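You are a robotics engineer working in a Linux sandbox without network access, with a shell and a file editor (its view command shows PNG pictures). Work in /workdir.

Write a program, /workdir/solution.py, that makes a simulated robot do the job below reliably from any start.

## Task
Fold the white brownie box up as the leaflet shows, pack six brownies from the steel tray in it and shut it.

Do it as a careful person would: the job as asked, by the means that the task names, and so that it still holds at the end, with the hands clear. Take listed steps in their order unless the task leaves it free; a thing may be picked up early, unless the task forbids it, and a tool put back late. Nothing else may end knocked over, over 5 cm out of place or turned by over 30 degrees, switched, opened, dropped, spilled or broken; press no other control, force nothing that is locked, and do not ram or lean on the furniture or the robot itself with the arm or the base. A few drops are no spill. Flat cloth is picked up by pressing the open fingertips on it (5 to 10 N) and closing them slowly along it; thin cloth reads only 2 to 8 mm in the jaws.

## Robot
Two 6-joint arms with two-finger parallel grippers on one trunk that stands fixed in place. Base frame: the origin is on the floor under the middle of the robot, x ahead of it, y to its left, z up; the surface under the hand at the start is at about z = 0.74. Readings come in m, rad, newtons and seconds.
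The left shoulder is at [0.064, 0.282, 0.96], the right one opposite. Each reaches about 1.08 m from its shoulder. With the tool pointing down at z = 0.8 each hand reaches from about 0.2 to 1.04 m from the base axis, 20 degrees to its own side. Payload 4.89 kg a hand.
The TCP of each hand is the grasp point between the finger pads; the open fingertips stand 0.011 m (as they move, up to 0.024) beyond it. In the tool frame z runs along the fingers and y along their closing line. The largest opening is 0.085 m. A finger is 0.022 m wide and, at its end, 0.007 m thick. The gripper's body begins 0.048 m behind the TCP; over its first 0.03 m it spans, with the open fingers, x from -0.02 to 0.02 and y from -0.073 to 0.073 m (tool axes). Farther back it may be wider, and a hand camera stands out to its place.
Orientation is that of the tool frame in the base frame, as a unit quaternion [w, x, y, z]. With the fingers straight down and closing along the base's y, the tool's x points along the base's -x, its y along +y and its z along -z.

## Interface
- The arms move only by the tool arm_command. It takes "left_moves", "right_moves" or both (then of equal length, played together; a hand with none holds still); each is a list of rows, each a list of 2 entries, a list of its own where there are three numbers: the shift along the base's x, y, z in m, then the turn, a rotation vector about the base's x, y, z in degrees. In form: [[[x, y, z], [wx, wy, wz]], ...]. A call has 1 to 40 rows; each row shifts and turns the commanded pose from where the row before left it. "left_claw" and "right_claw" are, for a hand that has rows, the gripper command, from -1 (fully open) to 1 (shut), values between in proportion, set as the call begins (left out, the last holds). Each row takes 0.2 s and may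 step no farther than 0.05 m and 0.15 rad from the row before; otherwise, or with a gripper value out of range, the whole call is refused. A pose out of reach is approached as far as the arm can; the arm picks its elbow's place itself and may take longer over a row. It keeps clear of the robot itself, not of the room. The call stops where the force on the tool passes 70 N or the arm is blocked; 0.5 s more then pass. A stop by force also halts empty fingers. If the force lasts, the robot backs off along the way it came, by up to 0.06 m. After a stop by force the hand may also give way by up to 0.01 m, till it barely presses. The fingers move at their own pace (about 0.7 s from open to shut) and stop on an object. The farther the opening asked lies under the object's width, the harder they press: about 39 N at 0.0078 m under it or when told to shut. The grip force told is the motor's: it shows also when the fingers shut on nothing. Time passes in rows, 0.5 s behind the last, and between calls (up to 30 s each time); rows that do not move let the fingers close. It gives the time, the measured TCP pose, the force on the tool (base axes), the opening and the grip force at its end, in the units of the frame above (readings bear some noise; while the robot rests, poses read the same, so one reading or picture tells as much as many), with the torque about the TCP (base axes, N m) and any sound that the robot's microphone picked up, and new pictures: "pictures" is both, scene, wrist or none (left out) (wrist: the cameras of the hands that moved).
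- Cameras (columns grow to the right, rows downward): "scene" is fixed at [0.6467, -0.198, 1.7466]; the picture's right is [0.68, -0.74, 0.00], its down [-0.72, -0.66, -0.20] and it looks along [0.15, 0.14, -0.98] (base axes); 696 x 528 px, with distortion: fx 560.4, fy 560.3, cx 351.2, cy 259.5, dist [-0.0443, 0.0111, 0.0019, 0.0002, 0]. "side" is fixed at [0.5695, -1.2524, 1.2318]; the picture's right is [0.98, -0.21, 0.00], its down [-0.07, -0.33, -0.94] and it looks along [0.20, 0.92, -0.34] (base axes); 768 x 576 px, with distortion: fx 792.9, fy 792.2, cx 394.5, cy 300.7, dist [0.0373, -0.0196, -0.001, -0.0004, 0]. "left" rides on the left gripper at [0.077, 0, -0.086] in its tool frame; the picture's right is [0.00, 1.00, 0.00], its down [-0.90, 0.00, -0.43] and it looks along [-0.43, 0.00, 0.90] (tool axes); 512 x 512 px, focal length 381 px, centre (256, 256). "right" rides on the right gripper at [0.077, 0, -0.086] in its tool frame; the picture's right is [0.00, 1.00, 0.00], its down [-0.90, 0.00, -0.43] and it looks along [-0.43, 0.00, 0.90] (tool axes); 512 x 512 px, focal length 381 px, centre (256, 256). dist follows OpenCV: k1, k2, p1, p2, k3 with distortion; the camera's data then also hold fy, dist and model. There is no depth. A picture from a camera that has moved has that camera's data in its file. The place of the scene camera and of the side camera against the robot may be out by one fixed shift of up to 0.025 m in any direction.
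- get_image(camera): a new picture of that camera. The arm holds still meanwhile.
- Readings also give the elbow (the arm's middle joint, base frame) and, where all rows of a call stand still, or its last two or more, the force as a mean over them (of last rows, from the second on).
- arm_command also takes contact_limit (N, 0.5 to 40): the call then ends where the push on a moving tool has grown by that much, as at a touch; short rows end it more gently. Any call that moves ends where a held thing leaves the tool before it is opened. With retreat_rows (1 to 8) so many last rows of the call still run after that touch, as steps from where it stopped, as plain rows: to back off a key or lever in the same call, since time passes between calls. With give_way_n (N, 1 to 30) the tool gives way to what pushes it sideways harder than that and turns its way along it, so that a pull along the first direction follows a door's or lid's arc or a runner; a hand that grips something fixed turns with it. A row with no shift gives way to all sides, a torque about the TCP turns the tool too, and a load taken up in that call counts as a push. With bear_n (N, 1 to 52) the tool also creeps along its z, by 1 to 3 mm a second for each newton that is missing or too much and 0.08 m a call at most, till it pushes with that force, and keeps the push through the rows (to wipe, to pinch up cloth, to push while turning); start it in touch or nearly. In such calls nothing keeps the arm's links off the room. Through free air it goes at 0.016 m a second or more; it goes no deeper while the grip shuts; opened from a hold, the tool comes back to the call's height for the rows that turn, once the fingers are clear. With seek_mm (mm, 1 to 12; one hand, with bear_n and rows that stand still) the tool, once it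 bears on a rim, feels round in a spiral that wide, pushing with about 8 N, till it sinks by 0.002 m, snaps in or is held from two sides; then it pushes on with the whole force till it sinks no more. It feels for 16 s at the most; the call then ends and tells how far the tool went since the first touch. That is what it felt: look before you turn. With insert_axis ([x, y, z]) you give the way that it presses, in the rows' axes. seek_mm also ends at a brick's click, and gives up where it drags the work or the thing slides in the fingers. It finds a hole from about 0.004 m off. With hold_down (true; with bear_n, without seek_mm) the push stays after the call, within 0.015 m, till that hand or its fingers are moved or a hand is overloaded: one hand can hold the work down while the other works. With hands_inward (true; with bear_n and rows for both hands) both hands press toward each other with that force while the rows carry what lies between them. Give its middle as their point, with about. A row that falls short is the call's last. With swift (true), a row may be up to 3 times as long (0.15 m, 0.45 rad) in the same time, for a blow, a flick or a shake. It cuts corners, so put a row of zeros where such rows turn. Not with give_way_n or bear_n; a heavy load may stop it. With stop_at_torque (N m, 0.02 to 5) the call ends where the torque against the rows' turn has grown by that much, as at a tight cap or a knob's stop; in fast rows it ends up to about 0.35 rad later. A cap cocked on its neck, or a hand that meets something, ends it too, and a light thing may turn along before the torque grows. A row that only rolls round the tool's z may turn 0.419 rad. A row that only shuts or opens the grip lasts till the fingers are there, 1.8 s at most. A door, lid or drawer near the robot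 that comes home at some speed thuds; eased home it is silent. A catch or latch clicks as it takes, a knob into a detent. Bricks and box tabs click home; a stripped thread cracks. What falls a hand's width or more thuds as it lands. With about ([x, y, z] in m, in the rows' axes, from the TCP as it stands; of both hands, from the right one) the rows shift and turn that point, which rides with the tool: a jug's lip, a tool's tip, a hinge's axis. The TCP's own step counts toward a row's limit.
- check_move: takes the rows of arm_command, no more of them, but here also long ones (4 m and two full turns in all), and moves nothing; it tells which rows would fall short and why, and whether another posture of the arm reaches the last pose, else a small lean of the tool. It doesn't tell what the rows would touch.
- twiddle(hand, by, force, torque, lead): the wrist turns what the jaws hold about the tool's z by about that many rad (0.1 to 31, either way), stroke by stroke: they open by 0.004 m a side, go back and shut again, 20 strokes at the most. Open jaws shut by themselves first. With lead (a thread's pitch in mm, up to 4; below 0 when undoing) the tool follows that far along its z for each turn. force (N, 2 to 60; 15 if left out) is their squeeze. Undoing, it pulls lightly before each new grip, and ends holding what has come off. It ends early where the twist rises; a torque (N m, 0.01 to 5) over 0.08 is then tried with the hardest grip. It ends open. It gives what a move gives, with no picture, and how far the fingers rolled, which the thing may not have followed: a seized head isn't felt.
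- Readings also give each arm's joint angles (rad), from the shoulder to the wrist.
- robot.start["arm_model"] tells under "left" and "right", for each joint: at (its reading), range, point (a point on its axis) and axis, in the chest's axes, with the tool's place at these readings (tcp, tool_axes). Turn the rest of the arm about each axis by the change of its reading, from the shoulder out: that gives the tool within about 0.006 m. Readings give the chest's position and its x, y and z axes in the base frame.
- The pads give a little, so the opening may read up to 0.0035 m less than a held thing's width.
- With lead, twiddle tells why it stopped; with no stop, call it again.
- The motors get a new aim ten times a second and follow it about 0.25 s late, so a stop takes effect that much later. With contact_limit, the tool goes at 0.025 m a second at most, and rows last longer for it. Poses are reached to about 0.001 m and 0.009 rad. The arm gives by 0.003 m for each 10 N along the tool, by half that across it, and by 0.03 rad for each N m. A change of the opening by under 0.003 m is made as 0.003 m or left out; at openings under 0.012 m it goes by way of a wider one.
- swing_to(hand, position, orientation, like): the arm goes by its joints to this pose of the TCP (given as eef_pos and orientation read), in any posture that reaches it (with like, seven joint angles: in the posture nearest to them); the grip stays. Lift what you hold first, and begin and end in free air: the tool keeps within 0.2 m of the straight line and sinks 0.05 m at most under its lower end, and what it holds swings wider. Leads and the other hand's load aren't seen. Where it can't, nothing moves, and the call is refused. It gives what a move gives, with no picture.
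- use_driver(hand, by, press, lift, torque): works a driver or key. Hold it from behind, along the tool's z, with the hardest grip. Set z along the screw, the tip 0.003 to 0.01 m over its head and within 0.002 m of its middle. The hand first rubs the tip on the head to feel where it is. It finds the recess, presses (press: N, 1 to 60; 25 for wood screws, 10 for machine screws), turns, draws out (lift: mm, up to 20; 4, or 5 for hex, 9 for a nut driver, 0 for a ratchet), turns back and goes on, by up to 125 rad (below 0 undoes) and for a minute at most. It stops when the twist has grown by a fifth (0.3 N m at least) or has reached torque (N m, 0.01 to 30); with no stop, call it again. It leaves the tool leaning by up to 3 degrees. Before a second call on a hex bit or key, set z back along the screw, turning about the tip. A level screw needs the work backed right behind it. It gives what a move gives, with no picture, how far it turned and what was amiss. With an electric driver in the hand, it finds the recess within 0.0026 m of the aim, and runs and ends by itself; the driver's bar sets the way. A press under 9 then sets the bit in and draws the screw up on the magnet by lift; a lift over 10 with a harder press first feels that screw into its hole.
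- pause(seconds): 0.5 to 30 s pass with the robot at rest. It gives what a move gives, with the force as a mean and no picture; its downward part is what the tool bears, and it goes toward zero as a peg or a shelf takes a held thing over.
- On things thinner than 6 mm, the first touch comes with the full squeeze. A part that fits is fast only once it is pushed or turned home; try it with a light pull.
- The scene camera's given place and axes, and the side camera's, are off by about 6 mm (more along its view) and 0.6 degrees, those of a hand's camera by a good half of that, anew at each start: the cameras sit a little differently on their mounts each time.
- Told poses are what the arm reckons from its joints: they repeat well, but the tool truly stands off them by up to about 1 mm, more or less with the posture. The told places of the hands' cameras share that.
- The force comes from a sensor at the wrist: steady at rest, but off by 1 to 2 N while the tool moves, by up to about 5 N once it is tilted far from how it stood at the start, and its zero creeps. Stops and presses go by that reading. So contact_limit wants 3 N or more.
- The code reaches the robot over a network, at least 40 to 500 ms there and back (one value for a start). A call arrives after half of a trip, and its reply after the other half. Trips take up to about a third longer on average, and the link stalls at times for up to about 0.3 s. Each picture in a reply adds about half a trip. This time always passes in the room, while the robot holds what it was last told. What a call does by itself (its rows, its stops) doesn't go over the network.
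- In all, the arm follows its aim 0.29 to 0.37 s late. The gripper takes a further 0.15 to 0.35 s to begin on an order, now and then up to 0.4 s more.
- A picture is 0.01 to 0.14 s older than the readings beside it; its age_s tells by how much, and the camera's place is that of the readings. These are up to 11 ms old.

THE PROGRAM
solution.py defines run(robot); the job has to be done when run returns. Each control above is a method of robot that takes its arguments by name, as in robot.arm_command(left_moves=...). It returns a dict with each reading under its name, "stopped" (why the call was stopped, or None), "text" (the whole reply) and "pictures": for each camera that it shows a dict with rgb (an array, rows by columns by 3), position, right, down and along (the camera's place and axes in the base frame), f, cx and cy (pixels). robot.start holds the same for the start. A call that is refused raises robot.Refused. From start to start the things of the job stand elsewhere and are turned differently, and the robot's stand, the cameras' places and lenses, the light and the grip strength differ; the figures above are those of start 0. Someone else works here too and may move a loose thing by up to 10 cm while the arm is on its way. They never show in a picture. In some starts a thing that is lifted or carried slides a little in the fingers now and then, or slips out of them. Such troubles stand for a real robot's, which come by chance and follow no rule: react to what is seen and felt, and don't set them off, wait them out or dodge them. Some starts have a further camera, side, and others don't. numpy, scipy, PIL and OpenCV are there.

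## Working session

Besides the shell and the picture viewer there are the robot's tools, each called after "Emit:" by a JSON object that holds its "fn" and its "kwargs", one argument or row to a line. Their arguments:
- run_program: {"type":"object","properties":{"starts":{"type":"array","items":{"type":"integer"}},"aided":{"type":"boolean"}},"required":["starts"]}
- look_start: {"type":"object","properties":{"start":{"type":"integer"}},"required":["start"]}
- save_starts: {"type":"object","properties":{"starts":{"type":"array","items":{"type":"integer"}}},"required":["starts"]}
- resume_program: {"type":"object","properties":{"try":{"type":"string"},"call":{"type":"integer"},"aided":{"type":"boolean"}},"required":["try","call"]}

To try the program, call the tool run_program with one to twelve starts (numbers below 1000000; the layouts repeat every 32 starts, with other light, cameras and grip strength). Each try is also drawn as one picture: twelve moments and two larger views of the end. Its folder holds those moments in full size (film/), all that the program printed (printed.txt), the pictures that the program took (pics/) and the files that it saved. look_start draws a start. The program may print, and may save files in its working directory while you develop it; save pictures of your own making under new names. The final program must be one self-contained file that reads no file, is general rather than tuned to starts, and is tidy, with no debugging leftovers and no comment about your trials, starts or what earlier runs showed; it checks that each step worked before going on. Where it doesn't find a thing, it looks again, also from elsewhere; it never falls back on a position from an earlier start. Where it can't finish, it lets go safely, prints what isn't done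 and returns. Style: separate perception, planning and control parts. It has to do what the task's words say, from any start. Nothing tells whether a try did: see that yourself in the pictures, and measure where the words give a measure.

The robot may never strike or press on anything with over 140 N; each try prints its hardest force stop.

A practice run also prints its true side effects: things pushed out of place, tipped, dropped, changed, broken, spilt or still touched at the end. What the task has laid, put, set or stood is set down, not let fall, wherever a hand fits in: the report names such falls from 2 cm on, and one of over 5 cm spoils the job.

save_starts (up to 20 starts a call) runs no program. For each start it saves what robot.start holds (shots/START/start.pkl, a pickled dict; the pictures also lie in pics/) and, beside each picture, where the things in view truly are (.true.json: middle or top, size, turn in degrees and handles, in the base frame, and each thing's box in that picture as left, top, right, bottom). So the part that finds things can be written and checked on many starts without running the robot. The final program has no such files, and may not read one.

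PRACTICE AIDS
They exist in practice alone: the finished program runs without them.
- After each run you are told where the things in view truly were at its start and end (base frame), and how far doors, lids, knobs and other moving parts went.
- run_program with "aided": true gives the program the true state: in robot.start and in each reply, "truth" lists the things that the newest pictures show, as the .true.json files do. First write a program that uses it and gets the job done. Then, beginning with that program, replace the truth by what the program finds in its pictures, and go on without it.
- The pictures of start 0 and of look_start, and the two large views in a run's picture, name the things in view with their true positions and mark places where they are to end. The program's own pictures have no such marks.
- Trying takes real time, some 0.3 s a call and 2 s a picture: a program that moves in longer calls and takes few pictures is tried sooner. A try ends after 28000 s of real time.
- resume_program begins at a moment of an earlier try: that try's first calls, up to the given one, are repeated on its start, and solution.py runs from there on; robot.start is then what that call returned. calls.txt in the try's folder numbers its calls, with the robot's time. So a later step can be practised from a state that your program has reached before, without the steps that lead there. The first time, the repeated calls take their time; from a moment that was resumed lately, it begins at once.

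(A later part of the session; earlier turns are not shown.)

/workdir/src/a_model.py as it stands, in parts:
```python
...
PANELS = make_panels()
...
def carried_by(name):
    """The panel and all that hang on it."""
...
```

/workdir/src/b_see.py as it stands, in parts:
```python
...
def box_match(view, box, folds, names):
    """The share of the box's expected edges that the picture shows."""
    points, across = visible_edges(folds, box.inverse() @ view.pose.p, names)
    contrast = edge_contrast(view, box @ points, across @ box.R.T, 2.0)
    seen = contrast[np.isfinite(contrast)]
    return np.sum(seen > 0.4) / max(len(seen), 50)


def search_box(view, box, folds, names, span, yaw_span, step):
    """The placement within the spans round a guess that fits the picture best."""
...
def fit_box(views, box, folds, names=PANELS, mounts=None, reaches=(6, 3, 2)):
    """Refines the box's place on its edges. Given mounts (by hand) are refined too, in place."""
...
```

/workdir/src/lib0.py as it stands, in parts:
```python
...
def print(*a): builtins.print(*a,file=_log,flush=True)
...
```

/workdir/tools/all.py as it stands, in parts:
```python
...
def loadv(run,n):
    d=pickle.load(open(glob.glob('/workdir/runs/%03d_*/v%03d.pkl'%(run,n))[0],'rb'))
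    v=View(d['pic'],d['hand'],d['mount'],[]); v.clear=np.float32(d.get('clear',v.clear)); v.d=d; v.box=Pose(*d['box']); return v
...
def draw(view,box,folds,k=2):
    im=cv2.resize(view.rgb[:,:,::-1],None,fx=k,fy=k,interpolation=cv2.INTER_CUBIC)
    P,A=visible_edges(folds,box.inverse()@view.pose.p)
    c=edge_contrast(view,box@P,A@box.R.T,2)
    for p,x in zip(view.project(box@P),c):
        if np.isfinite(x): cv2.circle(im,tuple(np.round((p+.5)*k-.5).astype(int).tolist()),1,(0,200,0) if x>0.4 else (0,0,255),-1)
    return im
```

```bash
cd /workdir && cat src/e_job.py src/z_dev.py src/x.py
```

```text
# ======================================================================================
# The job
# ======================================================================================

class Job:
    def __init__(self, robot):
        self.rig = Rig(robot)
        self.box = Pose.flat(0.8, -0.15, TABLE_HEIGHT, 0)
        self.folds = {}
        self.table_edge = self.tray = None

    # ---- moves in the box frame ----

    def go(self, speed=FAST, openings=(), left=None, right=None, **options):
        paths = {hand: [self.box @ pose for pose in path]
                 for hand, path in zip(HANDS, (left, right)) if path}
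        return self.rig.move(paths, speed, openings, **options)

    def here(self, hand):
        return self.box.inverse() @ self.rig.aim[hand]

    def hop(self, hand, goal, height):
        """A path up to this height of the TCP, across, and down to the goal."""
        return [pose.shifted(max(0, height - pose.p[2]) * Z) for pose in (self.here(hand), goal)] + [goal]

    def within_reach(self, hand, choices):
        """The first of these paths that the hand can follow."""
        for path in choices:
            if self.rig.reaches(hand, [self.box @ pose for pose in path]):
                return path
        raise Failure(f"the work is out of the {hand} hand's reach")

    def left_over(self, u, v, least_lean=30):
        """The left hand standing on the card here, leaned out of the right one's way."""
        poses = (standing(u, v, CARD, axes(toward - 90, lean, toward))
                 for lean in range(least_lean, 46, 5) for toward in (105, 120, 135))
        return self.within_reach("left", ([pose, pose.shifted(0.07 * Z)] for pose in poses))[0]

    def pin(self, hand, pose, height, gap=0.004):
        """Pins the box to the table with the shut fingers at this pose."""
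        self.go(openings={hand: 0}, **{hand: self.hop(hand, pose.shifted((gap + 0.012) * Z), height)})
        self.go(SLOW, **{hand: [pose.shifted(gap * Z)]})
        self.rig.press_down(hand, 30)

    # ---- looking ----

    def relocate(self, view, span=0.016, yaw_span=4, loose=()):
        """Finds the box in a view by the panels whose place is known; False if it isn't there."""
        names = [name for name in PANELS if not any(name in carried_by(other) for other in loose)]
        box, model = self.box, (self.folds, names)
        if span > 0.016:
            box = search_box(view, box, *model, span, yaw_span, 0.01)
        box = fit_box([view], search_box(view, box, *model, 0.016, 4, 0.004), *model)
        if box_match(view, box, *model) < 0.5:
            return False
        self.box = box
        return True

    def locate(self, loose=()):
        """Looks at the box from above, finds it anew and measures the loose folds in their ranges."""
        for distance in (0.4, 0.47):
            pose = viewpoint(vec(0, -0.08, 0), distance, axes(-self.box.yaw))
            up, *path = self.hop("right", pose, 0.095 if self.folds else 0.04)
            self.go(right=[up])
            self.go(openings={"right": MAX_OPENING}, right=path)
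            view = self.rig.look("right")
            if self.relocate(view, loose=loose) or self.relocate(view, 0.15, 40, loose):
                return self.measure(view, dict(loose))
        raise Failure("the box is lost from sight")

    def measure(self, view, loose):
        for name, (low, high) in loose.items():
            names = [other for other in carried_by(name) if other == name or other not in loose]
            self.folds[name], score = measure_fold([view], self.box, self.folds, name, low, high, names)

    def find_blank(self):
        view, guess = self.rig.view("right", self.rig.reading), self.box
        for x, y in ((0, 0), (0, 0.15), (0, -0.2), (-0.15, 0), (0.1, 0)):
            if self.relocate(view, 0.24, 60):
                return view
            self.box = guess.shifted(vec(x, y, 0))
            self.go(right=[viewpoint(vec(0, -0.06, 0), 0.44, axes())])
            view = self.rig.look("right")
        raise Failure("the flat box is not in sight")

    def find_tray(self):
        """Gives the places of the brownies on the tray."""
        aim = guess = self.box.p + vec(-0.02, 0.33, 0)
        for x, y in ((-0.12, 0.05), (0.1, 0.05), (0, 0.15), (0, -0.08), (0, 0)):
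            self.rig.move({"left": [viewpoint(aim, 0.38, axes())]})
            found = find_brownies(self.rig.look("left"), self.box.p[2] + TRAY_FLOOR, aim, 0.25)
            if len(found) >= BROWNIE_COUNT:
                return found
            aim = np.mean([place.p for place in found], 0) if found else guess + vec(x, y, 0)
            aim = aim + vec(0.02, 0.1 * y, 0)
        raise Failure("the tray with the brownies is not in sight")

    # ---- steps ----

    def survey(self):
        """Finds blank, tray and table edge, and from the blank how the right camera sits."""
        rig = self.rig
        views = [self.find_blank()]
        for spin, x in ((80, -0.1), (-80, -0.1), (-80, -0.2), (-80, -0.28)):
            aim = self.box.p + vec(x, -0.08, 0)
            rig.move({"right": [viewpoint(aim, 0.34, axes(spin))]})
            before = self.box
            views.append(rig.look("right"))
            if not self.relocate(views[-1]):
                self.relocate(views[-1], 0.13, 35)
            if np.linalg.norm(self.box.p - before.p) > 0.025:
                views = views[-1:]
            if len(views) > 2:
                self.box = fit_box(views, self.box, {}, PANELS, rig.mounts, (16, 10, 5, 3, 2))
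                edges = [find_table_edge(view, self.box) for view in views[-2:]]
                if any(edges):
                    self.table_edge = np.mean([edge for edge in edges if edge])
                    break
        else:
            raise Failure("the edge of the table is not in sight")
        self.go(right=[viewpoint(vec(0, -0.12, 0), 0.34, axes(-self.box.yaw))])
        self.tray = tray_corners(self.find_tray())

    def drag(self, shift):
        """Slides the box by this shift (base frame) with the fingertips pressed on its floor."""
        grips = (standing(0.01, -0.065, CARD, axes(-self.box.yaw, lean, 200)) for lean in (0, 15, 30))
        above, grip = self.within_reach("right", ([g.shifted(0.04 * Z), g] for g in grips))
        self.go(openings={"right": 0}, right=self.hop("right", grip.shifted(0.016 * Z), above.p[2]))
        self.go(SLOW, right=[grip.shifted(0.002 * Z)])
        self.rig.command({"right": [STILL] * 2}, {}, bear_n=14)
        self.rig.move({"right": [self.rig.aim["right"].shifted(DRAG_SLIP * shift)]}, STEADY, bear_n=14)
        self.box = self.box.shifted(shift)
        self.locate()

    def square_up(self):
        push, swing = squaring_push(self.box.yaw)
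        self.go(openings={"right": 0}, right=self.hop("right", push[0].shifted(0.012 * Z), 0.07))
        self.go(SLOW, right=push[:1])
        self.go(SLOW, right=push, contact_limit=8)
        self.box = self.box @ swing
        self.locate()

    def slide_to_edge(self):
        goal = work_place(self.box, self.table_edge, self.tray)
        # It needs room to turn, both from the tray and from the edge.
        room = abs(sin(self.box.yaw)) * vec(0.1, -0.04, 0)
        self.drag(goal.p + room + 0.01 * U - self.box.p)
        for _ in range(7):
            shift = goal.p - self.box.p
            if abs(self.box.yaw) > 2:
                self.square_up()
            elif abs(shift[0]) > 0.004 or not -0.008 < shift[1] < 0.025:
                self.drag(shift)
            else:
                return
        raise Failure("the flat box could not be slid to the table's edge")

    def raise_far_side(self):
        arc = self.within_reach("right", (side_arc("far", 30, 160, lean) for lean in range(30, 9, -4)))
        ramp = standing(SIDE_U + 0.043, -0.045, 0.003, arc[0].R)
        beside = ramp.shifted(0.022 * U)
        tipper = self.left_over(-0.115, 0.06)
        self.go(openings={"left": 0, "right": 0}, right=self.hop("right", beside.shifted(0.02 * Z), 0.1),
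                left=self.hop("left", tipper.shifted(0.015 * Z), 0.08))
        self.go(SLOW, left=[tipper.shifted(vec(0.006, 0, -0.015))], right=[beside])
        self.go(SLOW, left=[self.here("left"), tipper.shifted(vec(0.008, 0, 0.005))], right=[ramp])
        self.box = self.box @ Pose(-0.009 * U)
        self.pin("left", self.left_over(0.01, 0.06), 0.06, gap=0.012)
        self.go(STEADY, right=arc)  #DEV
        self.go(STEADY, right=arc[:-9:-1])
        self.folds["far side"] = 84
        self.locate({"far side": (0, 110)})

    def raise_near_side(self):
        arc = side_arc("near", -10, 160, 45)
        self.go(openings={"right": 0}, right=self.hop("right", arc[0].shifted(-0.03 * U), 0.11))
        self.go(STEADY, right=arc)  #DEV
        self.go(STEADY, right=arc[:-9:-1])
        self.folds["near side"] = 84
        self.locate({"near side": (0, 110)})

    def fold_ears(self):
        for place in ("back", "front"):
            if place == "front":
                self.pin("left", self.left_over(0.01, 0.188, 35), 0.05)
            for side in SIGN:
                name = f"{side} {place} ear"
                arc = ear_arc(name, self.folds)
                self.go(openings={"right": 0}, right=self.hop("right", arc[0], 0.1))
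                self.go(STEADY, right=arc)  #DEV
                self.go(STEADY, right=arc[-2:-6:-1])
                self.folds[name] = 52
            self.locate({**{f"{side} side": (40, 110) for side in SIGN},
                         **{f"{side} {place} ear": (0, 140) for side in SIGN}})

    def raise_front_wall(self):
        self.go(openings={"right": 0}, right=self.hop("right", standing(0.005, -0.05, 0.02, axes(0, 30, -90)), 0.1))
        self.pin("right", standing(0.005, -0.06, CARD, axes(0, 30, -90)), 0)
        edge_u = self.table_edge - (self.box @ (0.2 * V))[0]
        arc = front_wall_arc(edge_u, 20)
        self.go(left=self.hop("left", arc[0].shifted(0.025 * V + 0.03 * Z), 0.05))
        self.go(SLOW, left=[arc[0].shifted(0.025 * V)])
        self.go(STEADY, left=arc[:6])
        self.go(STEADY, left=arc[6:9])
        self.go(STEADY, left=arc[9:]); snap()

    def crease_top(self):
        twist = top_crease_twist(42)
        self.go(STEADY, left=[drawn_back(self.here("left"), 0.03), drawn_back(twist[0], 0.045)])
        self.go(STEADY, {"left": 0.04}, left=[drawn_back(twist[0], 0.04)] * 2)
        self.go(STEADY, left=twist[:1]); snap("side", "left")
        self.rig.grip("left", FORK)
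        self.go(STEADY, left=twist[:6])
        self.go(STEADY, left=twist[6:]); snap("side", "left")
        rest = fork("inner wall", rolled(40, 46), (-0.02, 0.1735), -V)
        self.go(STEADY, left=[rest])
        self.rig.grip("left", STRADDLE)
        self.go(STEADY, left=[rest.shifted(0.04 * Z)])

    def lock_front_wall(self):
        lean = 10
        roll = roll_over_arc(10, 120, lean, 0)
        for k in range(0, len(roll), 2):
            self.go(SLOW, left=roll[k:k + 2]); snap("left")
        for opening in (0.012, 0.024, 0.036, 0.05):
            self.go(SLOW, {"left": opening}, left=roll_over_arc(120, 120, lean, opening))
        snap("left")
        self.go(SLOW, left=roll_over_arc(130, 150, 0, STRADDLE)); snap("left")
        pinch = hand_at(vec(-0.02, WALL_V - WALL_TOP / 2, 0.02), axes(), STRADDLE)
        self.go(SLOW, left=[pinch])
        for opening in (0.03, 0.018, 0.009):
            self.rig.grip("left", opening)
        snap("side", "left")
        self.rig.grip("left", 0.04)
        self.go(STEADY, left=[pinch.shifted(0.06 * Z)]); snap("left")

    STEPS = (survey, slide_to_edge, raise_far_side, raise_near_side, fold_ears, raise_front_wall, lock_front_wall)


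def run(robot):
    job = Job(robot)
    for step in Job.STEPS:
        step(job)


# ---------------- development tail ----------------
import pickle as _pk, time as _tm, traceback as _tb, sys as _sys, os as _os
np.set_printoptions(precision=4, suppress=True, linewidth=200)
_log = open('log.txt', 'w'); _t0 = _tm.time(); _S = dict(n=0, truth={}, box=None, job=None, shown={}, views=0)
def note(*a): print(*a, file=_log, flush=True)
_NAMES = {'right': 'near', 'left': 'far'}
def _short(n): return ''.join(w[0] for w in n.split()) if ' ' in n else n
def _take(r):
    for x in r.get('truth') or []:
        if x['name'] == 'white brownie box': _S['box'] = x
        elif 'now' in x: _S['truth'][' '.join(_NAMES.get(w, w) for w in x['name'].split()[3:])] = x['now']
    _S['brownies'] = [x for x in r.get('truth') or [] if x['name'] == 'brownie']
class _Proxy:
    def __init__(s, robot): s.r = robot; s.start = robot.start; s.Refused = robot.Refused
    def __getattr__(s, name):
        def call(**kw):
            r = getattr(s.r, name)(**kw); _S['n'] += 1; _take(r); job = _S['job']
            f = _sys._getframe(1); chain = []
            while f:
                if isinstance(f.f_locals.get('self'), Job) and f.f_code.co_name not in ('go', 'w'): chain.append(f.f_code.co_name)
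                f = f.f_back
            if name != 'arm_command': return r
            o = ['#%d %.0fs %s' % (_S['n'], r['t'], chain[0] if chain else '')]
            for h in HANDS:
                if h + '_moves' in kw:
                    p = job.box.inverse() @ np.array(r[h + '_eef_pos']) * 1000
                    o.append('%s(%.0f %.0f %.1f) F(%.0f %.0f %.0f) w%.1f' % (h[0].upper(), *p, *r[h + '_wrist_force'], 1000 * r[h + '_grip_width']))
            b = _S['box']
            if b:
                e = 'B(%.0f %.0f %.0f y%.0f t%.0f)' % (*(1000 * (np.array(b['centre']) - job.box.p - [0, 0, .001])), wrap(b['yaw'] + 180 - job.box.yaw), b['tilt'])
                e = e.replace('-0 ', '0 ')
                if e != _S['shown'].get('B'): o.append(e); _S['shown']['B'] = e
            for k, v in _S['truth'].items():
                if abs(v - _S['shown'].get(k, 0)) > 1.5: o.append('%s=%.0f' % (_short(k), v)); _S['shown'][k] = v
            o += [l[:170] for l in r['text'].split('\n') if l and not l.startswith(('t:', 'left_', 'right_', 'chest')) and 'joints allow' not in l]
            note(*o)
            return r
        return call
def _wrap(cls, name, after):
    f = getattr(cls, name)
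    def w(self, *a, **k):
        r = f(self, *a, **k); after(self, r, *a); return r
    setattr(cls, name, w)
def _keep(self, v, *a):
    job = _S['job']; _S['views'] += 1
    _pk.dump(dict(pic=a[1]['pictures'][a[0]], hand=a[0], clear=v.clear.astype(bool), mount=self.mounts[a[0]], box=(job.box.p, job.box.R), folds=dict(job.folds), truth=dict(_S['truth']), tbox=_S['box'], brownies=_S.get('brownies')), open('v%03d.pkl' % _S['n'], 'wb'))
_wrap(Rig, 'view', _keep)
_mf = measure_fold
def measure_fold(views, box, folds, name, *a):
    r = _mf(views, box, folds, name, *a); note('   fold', name, '%.0f (%.2f)' % r); return r
_bm = box_match
def box_match(view, box, *a):
    r = _bm(view, box, *a); b = _S['box']
    note('   match %.2f' % r, box.p[:2], '%.1f' % box.yaw, 'err', b and np.round(1000 * (box.p[:2] - b['centre'][:2]), 1)); return r
def snap(*cams):
    for c in cams or ('side',):
        try: _S['job'].rig.robot.get_image(camera=c)
        except Exception as e: note('no picture', e)
def _plain(x):
    if isinstance(x, Pose): return ('Pose', x.p, x.R)
    if isinstance(x, list): return [_plain(y) for y in x]
    return x
def _unplain(x):
    if isinstance(x, tuple) and x and isinstance(x[0], str) and x[0] == 'Pose': return Pose(*x[1:])
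    if isinstance(x, list): return [_unplain(y) for y in x]
    return x
def _save(job, name):
    _pk.dump(dict(job={k: _plain(v) for k, v in job.__dict__.items() if k != 'rig'}, mounts=job.rig.mounts, arms={h: a.__dict__ for h, a in job.rig.arms.items()}, n=_S['n'], truth=_S['truth']), open('state_%s.pkl' % name, 'wb'))
def run(robot):
    st = RESUME and _pk.load(open('/workdir/runs/%s/state_%s.pkl' % RESUME, 'rb'))
    if st: Arm.__init__ = lambda s, start, h: s.__dict__.update(st['arms'][h])
    job = _S['job'] = Job(_Proxy(robot)); _take(robot.start)
    todo = [s[1] if isinstance(s, tuple) else s for s in Job.STEPS]; names = [s.__name__ for s in todo]
    if st:
        job.__dict__.update({k: _unplain(v) for k, v in st['job'].items()}); job.rig.mounts = st['mounts']; _S['n'] = st['n']; _S['truth'] = {**st['truth'], **_S['truth']}
    try:
        for k in range(names.index(RESUME[1]) if st and RESUME[1] in names else names.index(FIRST) if FIRST else 0, len(names)):
            _save(job, names[k]); note('==', names[k], 'after call', _S['n'], 'real %.0f' % (_tm.time() - _t0))
            todo[k](job)
            if names[k] == 'survey': note('edge', job.table_edge, 'mounts', job.rig.mounts)
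            if names[k] == LAST: break
        _save(job, names[k + 1] if k + 1 < len(names) else 'end'); note('== end after call', _S['n'])
    except Exception:
        note(''.join(_tb.format_exc().splitlines(True)[-7:])); snap('side', 'scene')
    note('real %.0f' % (_tm.time() - _t0), {_short(k): round(v) for k, v in _S['truth'].items()})
def trial(self):
    arc = near_side_arc()
    self.go(openings={"right": 0}, right=self.hop("right", arc[0].shifted(-0.03 * U), 0.11))
    self.go(STEADY, right=arc[:-1])
    def at(angle): return against("near side", {"near side": angle}, (-SIDE_U - 0.042, -0.045), axes(), (-FINGER_HALF_WIDTH, 0, 0), -1)
    for a in (140,146,152,158,164,170):
        self.go(SLOW, right=[at(a)]*3)
        if np.linalg.norm(self.rig.force('right'))>35: break
    snap('side','right')
    self.go(STEADY, right=arc[:-8:-1])
    self.go(STEADY, right=[self.here('right').shifted(0.05*Z)])
```

```bash
cd /workdir && cat tools/build.py tools/p.sh tools/ed.py tools/crop.py tools/mont.py tools/show.py tools/all.py && ls runs
```

```text
import sys,pickle,glob
# build.py final | build.py dev [from=RUN:step] [first=step] [last=step]
src=''.join(open(f'/workdir/src/{n}.py').read().rstrip('\n')+'\n\n\n' for n in ('a_model','b_see','c_plan','d_control','e_job')).rstrip('\n')+'\n'
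o=dict(a.split('=') for a in sys.argv[2:])
if sys.argv[1]=='dev':
    r=None
    if 'from' in o:
        n,s=o['from'].split(':'); d=glob.glob('/workdir/runs/%03d_*'%int(n))[0]; r=(d.split('/')[-1],s)
        print('resume',r[0],'call',pickle.load(open(f'{d}/state_{s}.pkl','rb'))['n'])
    if 'x' in o: src+='\n\n'+open('/workdir/src/x.py').read()+'\nJob.STEPS=Job.STEPS[:0]+(trial,)\n'
    src+='\nRESUME, FIRST, LAST = %r, %r, %r\n'%(r,o.get('first'),o.get('last'))+open('/workdir/src/z_dev.py').read()
else:
    src=''.join(l for l in src.splitlines(True) if not l.rstrip().endswith('#DEV'))
open('/workdir/solution.py','w').write(src); compile(src,'s','exec')
#!/bin/bash
# p.sh [tail lines] : logs of the latest run number
n=$(ls /workdir/runs | tail -1 | cut -d_ -f1)
for d in /workdir/runs/${n}_*; do echo $d; tail -n ${1:-200} $d/log.txt | cut -c1-${2:-250}; done; date
import re
def sub(f,a,b,n=1):
    p='/workdir/src/'+f+'.py'; s=open(p).read()
    assert a in s,('missing',a); assert n!=1 or s.count(a)==1,('many',a)
    open(p,'w').write(s.replace(a,b))
def put(f,code,after=None):
    """replace (or insert after `after`) each function/method in code"""
    p='/workdir/src/'+f+'.py'; s=open(p).read()
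    code=code.strip('\n'); ind=re.match(' *',code).group()
    gap='\n\n' if ind else '\n\n\n'
    for part in re.split(r'\n+(?=%sdef )'%ind,code):
        name=re.match(r' *def (\w+)',part).group(1)
        def span(name):
            m=re.search(r'^%sdef %s\(.*\n(?:(?:%s +.*)?\n)*'%(ind,name,ind),s,re.M)
            return m and (m.start(),m.start()+len(m.group().rstrip('\n')))
        sp=span(name)
        if sp: s=s[:sp[0]]+part+s[sp[1]:]
        else:
            e=span(after)[1]; s=s[:e]+gap+part+s[e:]
        after=name
    open(p,'w').write(s)
def drop(f,name,ind=''):
    p='/workdir/src/'+f+'.py'; s=open(p).read()
    m=re.search(r'^%sdef %s\(.*\n(?:(?:%s +.*)?\n)*'%(ind,name,ind),s,re.M)
    open(p,'w').write(s[:m.start()]+s[m.end():])
# crop.py cols size halfwidth(m) u,v,z [indices] : side pictures of the latest run, cropped round a point of the box
import sys,glob,json,pickle,cv2,numpy as np,os
d=os.environ.get('D') and glob.glob('/workdir/runs/'+os.environ['D']+'*')[0] or sorted(glob.glob('/workdir/runs/*'))[-1]
cam=os.environ.get('CAM','side')
st=pickle.load(open(sorted(glob.glob(d+'/state_*.pkl'),key=os.path.getmtime)[-1],'rb')); _,p,R=st['job']['box']
P=p+R@np.array([float(x) for x in sys.argv[4].split(',')]); cols,size,hw=int(sys.argv[1]),int(sys.argv[2]),float(sys.argv[3])
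fs=sorted(glob.glob(d+'/pics/*_%s.png'%cam)); print(len(fs),'pictures')
if len(sys.argv)>5: fs=[fs[int(i)] for i in sys.argv[5:]]
ims=[]
for f in fs:
    c=json.load(open(f[:-4]+'.json')); M=np.array([c['right'],c['down'],c['along']]); l=M@(P-c['position']); F=c.get('f') or c['fx']
    x,y=F*l[0]/l[2]+c['cx'],F*l[1]/l[2]+c['cy']; k=size/(2*hw*F/l[2])
    im=cv2.warpAffine(cv2.imread(f),np.array([[k,0,size/2-k*x],[0,k,size*0.4-k*y]]),(size,int(size*.8)),flags=cv2.INTER_CUBIC)
    cv2.putText(im,os.path.basename(f)[:3],(4,16),0,0.55,(0,0,255),2); ims.append(im)
while len(ims)%cols: ims.append(np.zeros_like(ims[0]))
cv2.imwrite('/workdir/view/a.png',np.vstack([np.hstack(ims[i:i+cols]) for i in range(0,len(ims),cols)]))
import sys,cv2,numpy as np,glob,os
# usage: mont.py out cols size[r] files...
out,cols,size=sys.argv[1],int(sys.argv[2]),sys.argv[3]
r=size.endswith('r'); size=int(size.rstrip('r'))
ims=[]
for f in sys.argv[4:]:
    im=cv2.imread(f)
    if r: im=im[::-1,::-1]
    k=size/im.shape[1]; im=cv2.resize(im,None,fx=k,fy=k,interpolation=cv2.INTER_CUBIC if k>1 else cv2.INTER_AREA)
    cv2.putText(im,os.path.basename(f)[:-4],(4,16),0,0.55,(0,0,255),2); ims.append(im)
H=max(i.shape[0] for i in ims); W=max(i.shape[1] for i in ims)
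ims=[cv2.copyMakeBorder(i,0,H-i.shape[0],0,W-i.shape[1],0) for i in ims]
while len(ims)%cols: ims.append(np.zeros_like(ims[0]))
cv2.imwrite(f'/workdir/view/{out}.png',np.vstack([np.hstack(ims[i:i+cols]) for i in range(0,len(ims),cols)]))
# show.py RUN size n... : views with the true model drawn
exec(open('/workdir/tools/all.py').read())
def tfolds(d): return {k.replace('lid wing','wing').replace('lid flap','flap'):v for k,v in d['truth'].items()}
def tbox(d): b=d['tbox']; return Pose.flat(*b['centre'][:2],0.74,b['yaw']+180)
if __name__=='__main__':
    ims=[]; size=int(sys.argv[2])
    for n in sys.argv[3:]:
        v=loadv(int(sys.argv[1]),int(n.rstrip('er')))
        im=draw(v,v.box,v.d['folds']) if 'e' in n else v.rgb[:,:,::-1] if 'r' in n else draw(v,tbox(v.d),tfolds(v.d))
        ims.append(cv2.resize(im,(size,size),interpolation=cv2.INTER_AREA)[::-1,::-1])
    cv2.imwrite('/workdir/view/a.png',np.hstack(ims))
import sys,pickle,json,time,glob
exec(''.join(open(f'/workdir/src/{n}.py').read() for n in ('a_model','b_see','c_plan','d_control','e_job')))
np.set_printoptions(precision=4,suppress=True,linewidth=200)
def loadv(run,n):
    d=pickle.load(open(glob.glob('/workdir/runs/%03d_*/v%03d.pkl'%(run,n))[0],'rb'))
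    v=View(d['pic'],d['hand'],d['mount'],[]); v.clear=np.float32(d.get('clear',v.clear)); v.d=d; v.box=Pose(*d['box']); return v
def views(run): return sorted(int(f[-7:-4]) for f in glob.glob('/workdir/runs/%03d_*/v*.pkl'%run))
def draw(view,box,folds,k=2):
    im=cv2.resize(view.rgb[:,:,::-1],None,fx=k,fy=k,interpolation=cv2.INTER_CUBIC)
    P,A=visible_edges(folds,box.inverse()@view.pose.p)
    c=edge_contrast(view,box@P,A@box.R.T,2)
    for p,x in zip(view.project(box@P),c):
        if np.isfinite(x): cv2.circle(im,tuple(np.round((p+.5)*k-.5).astype(int).tolist()),1,(0,200,0) if x>0.4 else (0,0,255),-1)
    return im
003_start0
004_start0
005_start0
006_start0
007_start0
008_start0
009_start0
010_start0
011_start0
012_start19
012_start8
013_start19
014_start19
014_start4
015_start19
016_start19
017_start19
018_start19
019_start19
020_start19
```

View /workdir/start0/pics/000_scene.png

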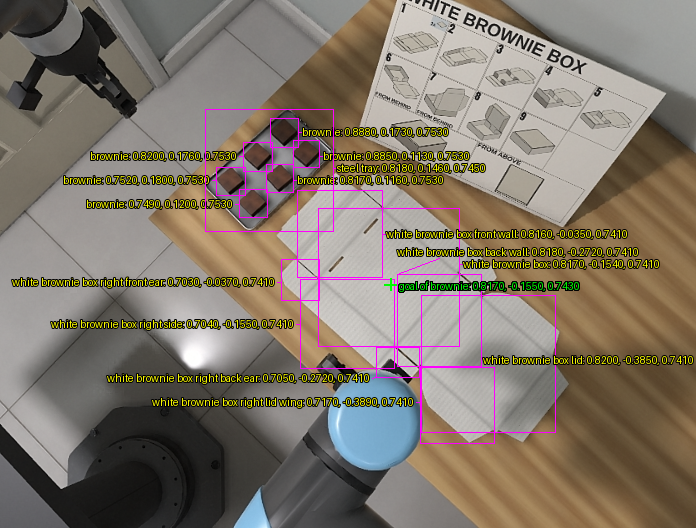

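```bash
cd /workdir && ls view pics | head -80; cat runs/020_start19/log.txt | cut -c1-220; cat shots/19/*.true.json 2>/dev/null | head -0; ls shots | head -40; ls shots/19
```

```text
pics:

view:
a.png
b.png
scenes0.png
scenes1.png
== raise_far_side after call 40 real 0
#41 79s raise_far_side L(-118 72 41.6) F(0 -2 -1) w0.0 R(163 -45 48.6) F(1 0 0) w0.0 B(-1 0 0 y0 t0)
#42 81s raise_far_side L(-112 71 11.9) F(-1 -3 -0) w0.0 R(163 -44 29.3) F(0 0 -0) w0.0 B(-3 0 14 y0 t16)
#43 83s raise_far_side L(-110 72 32.2) F(-0 -2 -2) w0.0 R(142 -45 29.7) F(1 0 -0) w0.0 B(-8 1 8 y1 t10)
#44 84s pin L(8 71 50.7) F(-0 -2 -1) w0.0 B(-1 1 7 y1 t9)
#45 86s pin L(6 72 38.8) F(-0 -2 -1) w0.0
#46 87s pin L(7 71 24.1) F(-3 -2 21) w0.0 B(-3 0 1 y0 t0) fs=21
#47 89s pin L(7 71 23.9) F(-5 -1 29) w0.0 B(-3 0 0 y0 t0)
#48 92s raise_far_side R(60 -44 51.4) F(10 1 14) w0.0 fbe=-16 fs=143 ffe=-16
#49 95s raise_far_side R(98 -45 60.5) F(1 0 1) w0.0 fbe=-7 fs=87 ffe=-7
#50 96s locate R(99 -45 94.8) F(0 0 0) w0.0 fs=74
#51 99s locate R(-26 -80 299.9) F(-0 0 0) w85.2
   match 0.82 [ 0.6357 -0.1523] -0.4 err [-0.3 -1.3]
   fold far side 71 (0.83)
== raise_near_side after call 52 real 40
#53 103s raise_near_side R(-180 -44 -12.0) F(-0 1 1) w0.0 B(0 1 0 y0 t0)
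#54 107s raise_near_side R(-60 -45 49.1) F(-14 -2 18) w0.0 B(3 1 0 y1 t0) nbe=-24 ns=146 nfe=-24
#55 110s raise_near_side R(-99 -45 59.1) F(0 0 0) w0.0 nbe=-13 ns=86 nfe=-13
#56 110s locate R(-98 -45 95.5) F(0 0 0) w0.0 ns=76
#57 112s locate R(-27 -80 300.5) F(0 0 -0) w84.8
   match 0.57 [ 0.651  -0.1517] -1.9 err [12.  -0.7]
   fold near side 83 (0.52)
== fold_ears after call 58 real 63
#59 116s fold_ears R(-130 -98 48.0) F(0 1 1) w0.0 B(-12 1 0 y3 t0)
#60 119s fold_ears R(-53 -95 57.2) F(-0 -1 1) w0.0 B(-10 2 0 y4 t0) nbe=105 ns=89
#61 121s fold_ears R(-76 -127 55.4) F(0 0 0) w0.0 nbe=57
#62 123s fold_ears R(138 -96 38.0) F(-0 1 0) w0.0 ns=75
#63 126s fold_ears R(63 -95 64.0) F(0 -1 0) w0.0 fbe=92 fs=79
#64 128s fold_ears R(86 -127 56.4) F(0 0 0) w0.0 fbe=44 fs=74
#65 129s locate R(86 -127 95.0) F(0 0 0) w0.0
#66 131s locate R(-27 -81 299.7) F(0 0 0) w85.2
   match 0.96 [ 0.6415 -0.1512] 2.0 err [ 0.5 -1.2]
   fold near side 75 (0.74)
   fold far side 76 (0.84)
   fold near back ear 53 (0.70)
   fold far back ear 41 (0.55)
#68 133s pin L(6 202 26.7) F(-1 -2 -1) w0.0 B(0 1 1 y0 t0)
#69 134s pin L(7 201 31.1) F(-1 -2 -2) w0.0
#70 136s pin L(7 201 23.4) F(-8 -2 30) w0.0
#71 139s fold_ears R(-135 95 41.9) F(0 0 0) w0.0 nbe=52
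#72 142s fold_ears R(-59 95 62.2) F(0 2 0) w0.0 ns=89 nfe=109
#73 144s fold_ears R(-85 125 54.4) F(1 1 -0) w0.0 ns=76 nfe=54
#74 146s fold_ears R(135 95 42.8) F(0 0 -0) w0.0
#75 149s fold_ears R(58 95 61.9) F(0 1 0) w0.0 fs=88 fw=-2 ffe=109
#76 151s fold_ears R(83 125 55.0) F(-0 0 0) w0.0 fs=74 ffe=54
#77 152s locate R(83 125 95.2) F(0 0 0) w0.0
#78 154s locate R(-26 -79 299.4) F(-0 1 -0) w85.2
   match 0.89 [ 0.641  -0.1515] 2.1 err [ 0.  -1.5]
   fold near side 76 (0.81)
   fold far side 76 (0.84)
   fold near front ear 52 (0.64)
   fold far front ear 51 (0.66)
== raise_front_wall after call 79 real 133
#80 158s raise_front_wall R(5 -62 44.3) F(1 1 -0) w0.0 B(0 2 1 y0 t0)
#81 159s pin R(5 -72 42.8) F(1 1 -0) w0.0
#82 160s pin R(6 -72 31.1) F(1 0 -0) w0.0
#83 162s pin R(5 -72 23.8) F(-8 -0 29) w0.0 B(0 2 0 y0 t0) fw=0
#84 164s raise_front_wall L(-60 240 -1.0) F(-0 -3 -1) w0.0
#85 165s raise_front_wall L(-60 240 -16.8) F(0 -3 -1) w0.0
#86 168s raise_front_wall L(-50 193 64.8) F(-0 -1 -2) w0.0 B(1 2 0 y0 t0) fs=70 fw=29 nfe=55 wt=10 iw=9
#87 169s raise_front_wall L(-35 156 99.5) F(-0 -0 -2) w0.0 fs=62 fw=56 nfe=71
#88 170s raise_front_wall L(-19 111 113.0) F(-1 0 -1) w0.0 fw=83 nfe=86 wt=8
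== lock_front_wall after call 89 real 162
#90 172s lock_front_wall L(-20 91 121.9) F(1 1 -0) w0.0 fw=93 nfe=97 iw=7
#92 173s lock_front_wall L(-20 74 116.1) F(1 2 2) w0.0 fw=98 nfe=108 wt=12 iw=12
#94 175s lock_front_wall L(-20 63 105.6) F(-0 1 6) w0.0 fw=100 nfe=116 wt=24 iw=15 ffe=117
#96 176s lock_front_wall L(-19 56 92.6) F(0 -2 9) w0.0 nfe=131 wt=42 ffe=131
#98 177s lock_front_wall L(-19 53 87.1) F(-3 -2 24) w0.0 ns=71 fw=103 nfe=140 wt=48 iw=18
#100 178s lock_front_wall L(-20 53 85.2) F(-8 -6 45) w0.0 B(2 2 0 y0 t0) nfe=143 iw=20
#102 180s lock_front_wall L(-20 60 82.8) F(-6 -4 43) w13.7 ns=73 nfe=145 wt=50 iw=22
#103 182s lock_front_wall L(-20 66 80.6) F(-6 -5 41) w26.4 ffe=146
#104 184s lock_front_wall L(-19 72 77.6) F(-8 0 39) w38.7 nfe=148 wt=53 ffe=148
#105 185s lock_front_wall L(-19 76 71.5) F(-3 -8 33) w56.0 fw=101
#107 188s lock_front_wall L(-19 90 44.6) F(0 2 5) w56.8 fw=74 nfe=128 wt=82 iw=18 ffe=129
#109 190s lock_front_wall L(-20 88 41.6) F(2 0 6) w55.6
#110 191s lock_front_wall L(-20 87 41.5) F(2 0 2) w54.3 fw=76 stopped in row 1 (left hand): the held thing left the tool; the commanded pose is now the measured one
#111 197s lock_front_wall L(-20 87 41.6) F(2 -1 2) w54.3
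#112 203s lock_front_wall L(-20 87 41.6) F(2 -1 2) w54.3
#115 208s lock_front_wall L(-20 87 41.6) F(2 -0 2) w54.3
#116 210s lock_front_wall L(-20 89 100.4) F(0 0 0) w42.4 B(2 1 0 y0 t0) fw=77 nfe=88 wt=50 iw=10 ffe=88 stopped in row 4 (left hand): the held thing left the tool; the commanded pose is now the measured one
#117 212s lock_front_wall L(-20 88 100.8) F(-0 1 1) w40.0 fw=86 nfe=97 wt=52 ffe=98
== end after call 118
real 248 {'nlw': 0, 'nbe': 52, 'lid': 0, 'lf': 0, 'bw': 0, 'ns': 73, 'flw': 0, 'fbe': 44, 'fs': 63, 'fw': 86, 'nfe': 97, 'wt': 52, 'iw': 10, 'ffe': 98}
0
1
10
11
12
13
14
15
16
17
18
19
2
20
21
22
23
24
25
26
27
28
29
3
30
31
4
5
6
7
8
9
pics
start.pkl
```

```bash
cd /workdir && python3 -c "
import cv2,numpy as np
im=cv2.imread('shots/0/pics/000_scene.png')
src=np.float32([[402,-12],[668,92],[570,228],[355,135]])
dst=np.float32([[0,0],[1100,0],[1100,760],[0,760]])
cv2.imwrite('view/a.png',cv2.warpPerspective(im,cv2.getPerspectiveTransform(src,dst),(1100,760),flags=cv2.INTER_CUBIC))
"; ls runs/003_start0/pics | head -30; cat shots/0/pics/000_scene.true.json | head -c 3500
```

```text
000_left.json
000_left.png
000_right.json
000_right.png
000_scene.json
000_scene.png
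000_side.json
000_side.png
002_right.json
002_right.png
005_right.json
005_right.png
007_right.json
007_right.png
009_right.json
009_right.png
012_right.json
012_right.png
014_right.json
014_right.png
016_right.json
016_right.png
019_right.json
019_right.png
022_right.json
022_right.png
025_right.json
025_right.png
027_right.json
027_right.png
{"time_s": 0.0, "things": [{"name": "white brownie box", "centre": [0.817, -0.154, 0.741], "size": [0.173, 0.183, 0.003], "yaw": -179.0, "tilt": 0, "foot_top_z": [0.74, 0.743], "box": [318, 208, 459, 346]}, {"name": "brownie", "centre": [0.82, 0.176, 0.753], "size": [0.036, 0.036, 0.019], "yaw": -90.0, "tilt": 0, "foot_top_z": [0.744, 0.763], "box": [243, 142, 272, 171]}, {"name": "white brownie box inside", "top": [0.817, -0.155, 0.743], "size": [0.146, 0.146], "yaw": -179.0}, {"name": "brownie", "centre": [0.888, 0.173, 0.753], "size": [0.036, 0.036, 0.019], "yaw": -93.0, "tilt": 0, "foot_top_z": [0.744, 0.763], "box": [270, 118, 298, 147]}, {"name": "brownie", "centre": [0.752, 0.18, 0.753], "size": [0.036, 0.036, 0.019], "yaw": -96.0, "tilt": 0, "foot_top_z": [0.744, 0.763], "box": [216, 167, 245, 195]}, {"name": "brownie", "centre": [0.817, 0.116, 0.753], "size": [0.036, 0.036, 0.019], "yaw": -96.0, "tilt": 0, "foot_top_z": [0.744, 0.763], "box": [266, 164, 293, 192]}, {"name": "brownie", "centre": [0.749, 0.12, 0.753], "size": [0.036, 0.036, 0.019], "yaw": -93.0, "tilt": 0, "foot_top_z": [0.744, 0.763], "box": [239, 189, 267, 217]}, {"name": "brownie", "centre": [0.885, 0.113, 0.753], "size": [0.036, 0.036, 0.019], "yaw": -90.0, "tilt": 0, "foot_top_z": [0.744, 0.763], "box": [293, 140, 319, 167]}, {"name": "white brownie box right back ear", "centre": [0.705, -0.272, 0.741], "handles": [[0.71, -0.295, 0.741]], "moves": "turns",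 "axis": [-1.0, -0.01, 0.0], "pivot": [0.704, -0.243, 0.741], "now": 0.0, "shut_open": [90.0, 0.0], "box": [376, 347, 419, 377]}, {"name": "white brownie box right side", "centre": [0.704, -0.155, 0.741], "moves": "turns", "axis": [-0.01, 1.0, 0.0], "pivot": [0.731, -0.154, 0.741], "now": 0.0, "shut_open": [90.0, 0.0], "box": [300, 279, 394, 368]}, {"name": "white brownie box right lid wing", "centre": [0.717, -0.389, 0.741], "handles": [[0.701, -0.402, 0.741]], "moves": "turns", "axis": [-0.01, 1.0, 0.0], "pivot": [0.738, -0.386, 0.741], "now": 0.0, "shut_open": [90.0, 0.0], "box": [420, 367, 494, 443]}, {"name": "white brownie box back wall", "centre": [0.818, -0.272, 0.741], "moves": "turns", "axis": [-1.0, -0.01, 0.0], "pivot": [0.818, -0.245, 0.741], "now": -0.0, "shut_open": [90.0, 0.0], "box": [397, 274, 481, 366]}, {"name": "steel tray", "centre": [0.818, 0.146, 0.745], "size": [0.13, 0.22, 0.01], "yaw": -93.0, "tilt": 0, "foot_top_z": [0.74, 0.75], "box": [205, 109, 333, 231]}, {"name": "white brownie box right front ear", "centre": [0.703, -0.037, 0.741], "handles": [[0.707, -0.014, 0.741]], "moves": "turns", "axis": [1.0, 0.01, 0.0], "pivot": [0.703, -0.066, 0.741], "now": -0.0, "shut_open": [90.0, 0.0], "box": [281, 259, 319, 300]}, {"name": "white brownie box lid", "centre": [0.82, -0.385, 0.741], "moves": "turns", "axis": [-1.0, -0.01, 0.0], "pivot": [0.819, -0.298, 0.741], "now": 0.0, "shut_open": [90.0, 0.0], "box": [421, 295, 555, 432]}, {"name": "white brownie box front wall", "centre": [0.816, -0.035, 0.741], "moves": "turns", "axis": [1.0, 0.01, 0.0], "pivot": [0.816, -0.062, 0.741], "now": -0.0, "shut_open": [90.0, 0.0], "box": [297, 190, 382, 277]}]}
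```

View /workdir/view/a.png

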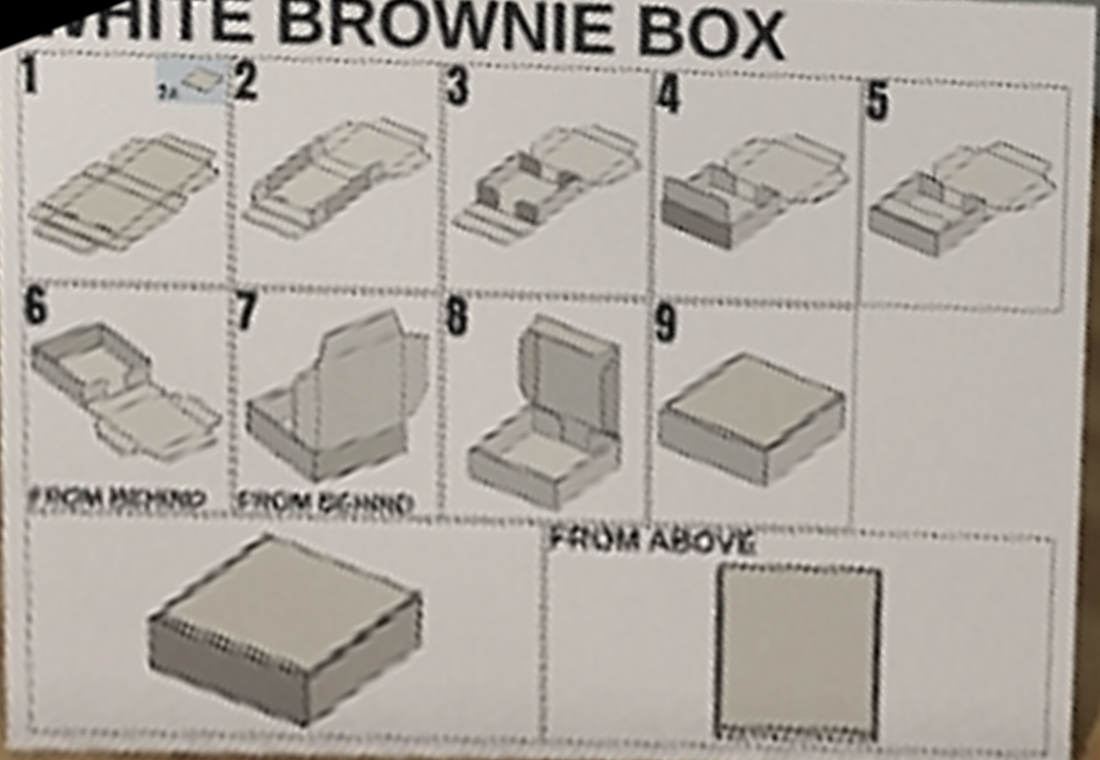

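```bash
cd /workdir && cat > /tmp/t.py <<'E'
exec(open('/workdir/tools/all.py').read())
v=loadv(20,58); d=v.d; print(d['folds'], v.box.p, v.box.yaw, d['tbox'])
names=[n for n in PANELS if n not in carried_by('near side')]
for b in (v.box, search_box(v,v.box,d['folds'],names,0.016,4,0.004)):
    f=fit_box([v],b,d['folds'],names); print(b.p,b.yaw,'->',f.p,f.yaw,box_match(v,f,d['folds'],names))
cv2.imwrite('view/a.png',draw(v,f,d['folds'])[::-1,::-1])
E
python3 /tmp/t.py
```

```text
{'far side': np.float64(70.9), 'near side': 84} [ 0.6357 -0.1523  0.74  ] -0.37813319254115835 {'name': 'white brownie box', 'centre': [0.639, -0.151, 0.741], 'size': [0.173, 0.183, 0.003], 'yaw': -179.0, 'tilt': 0, 'foot_top_z': [0.74, 0.743]}
[ 0.6357 -0.1523  0.74  ] -0.37813319254115835 -> [ 0.637  -0.1516  0.74  ] 1.212040502150825 0.6646706586826348
[ 0.6477 -0.1523  0.74  ] -0.37813319254115835 -> [ 0.651  -0.1517  0.74  ] -1.9158523499291666 0.5748502994011976
```

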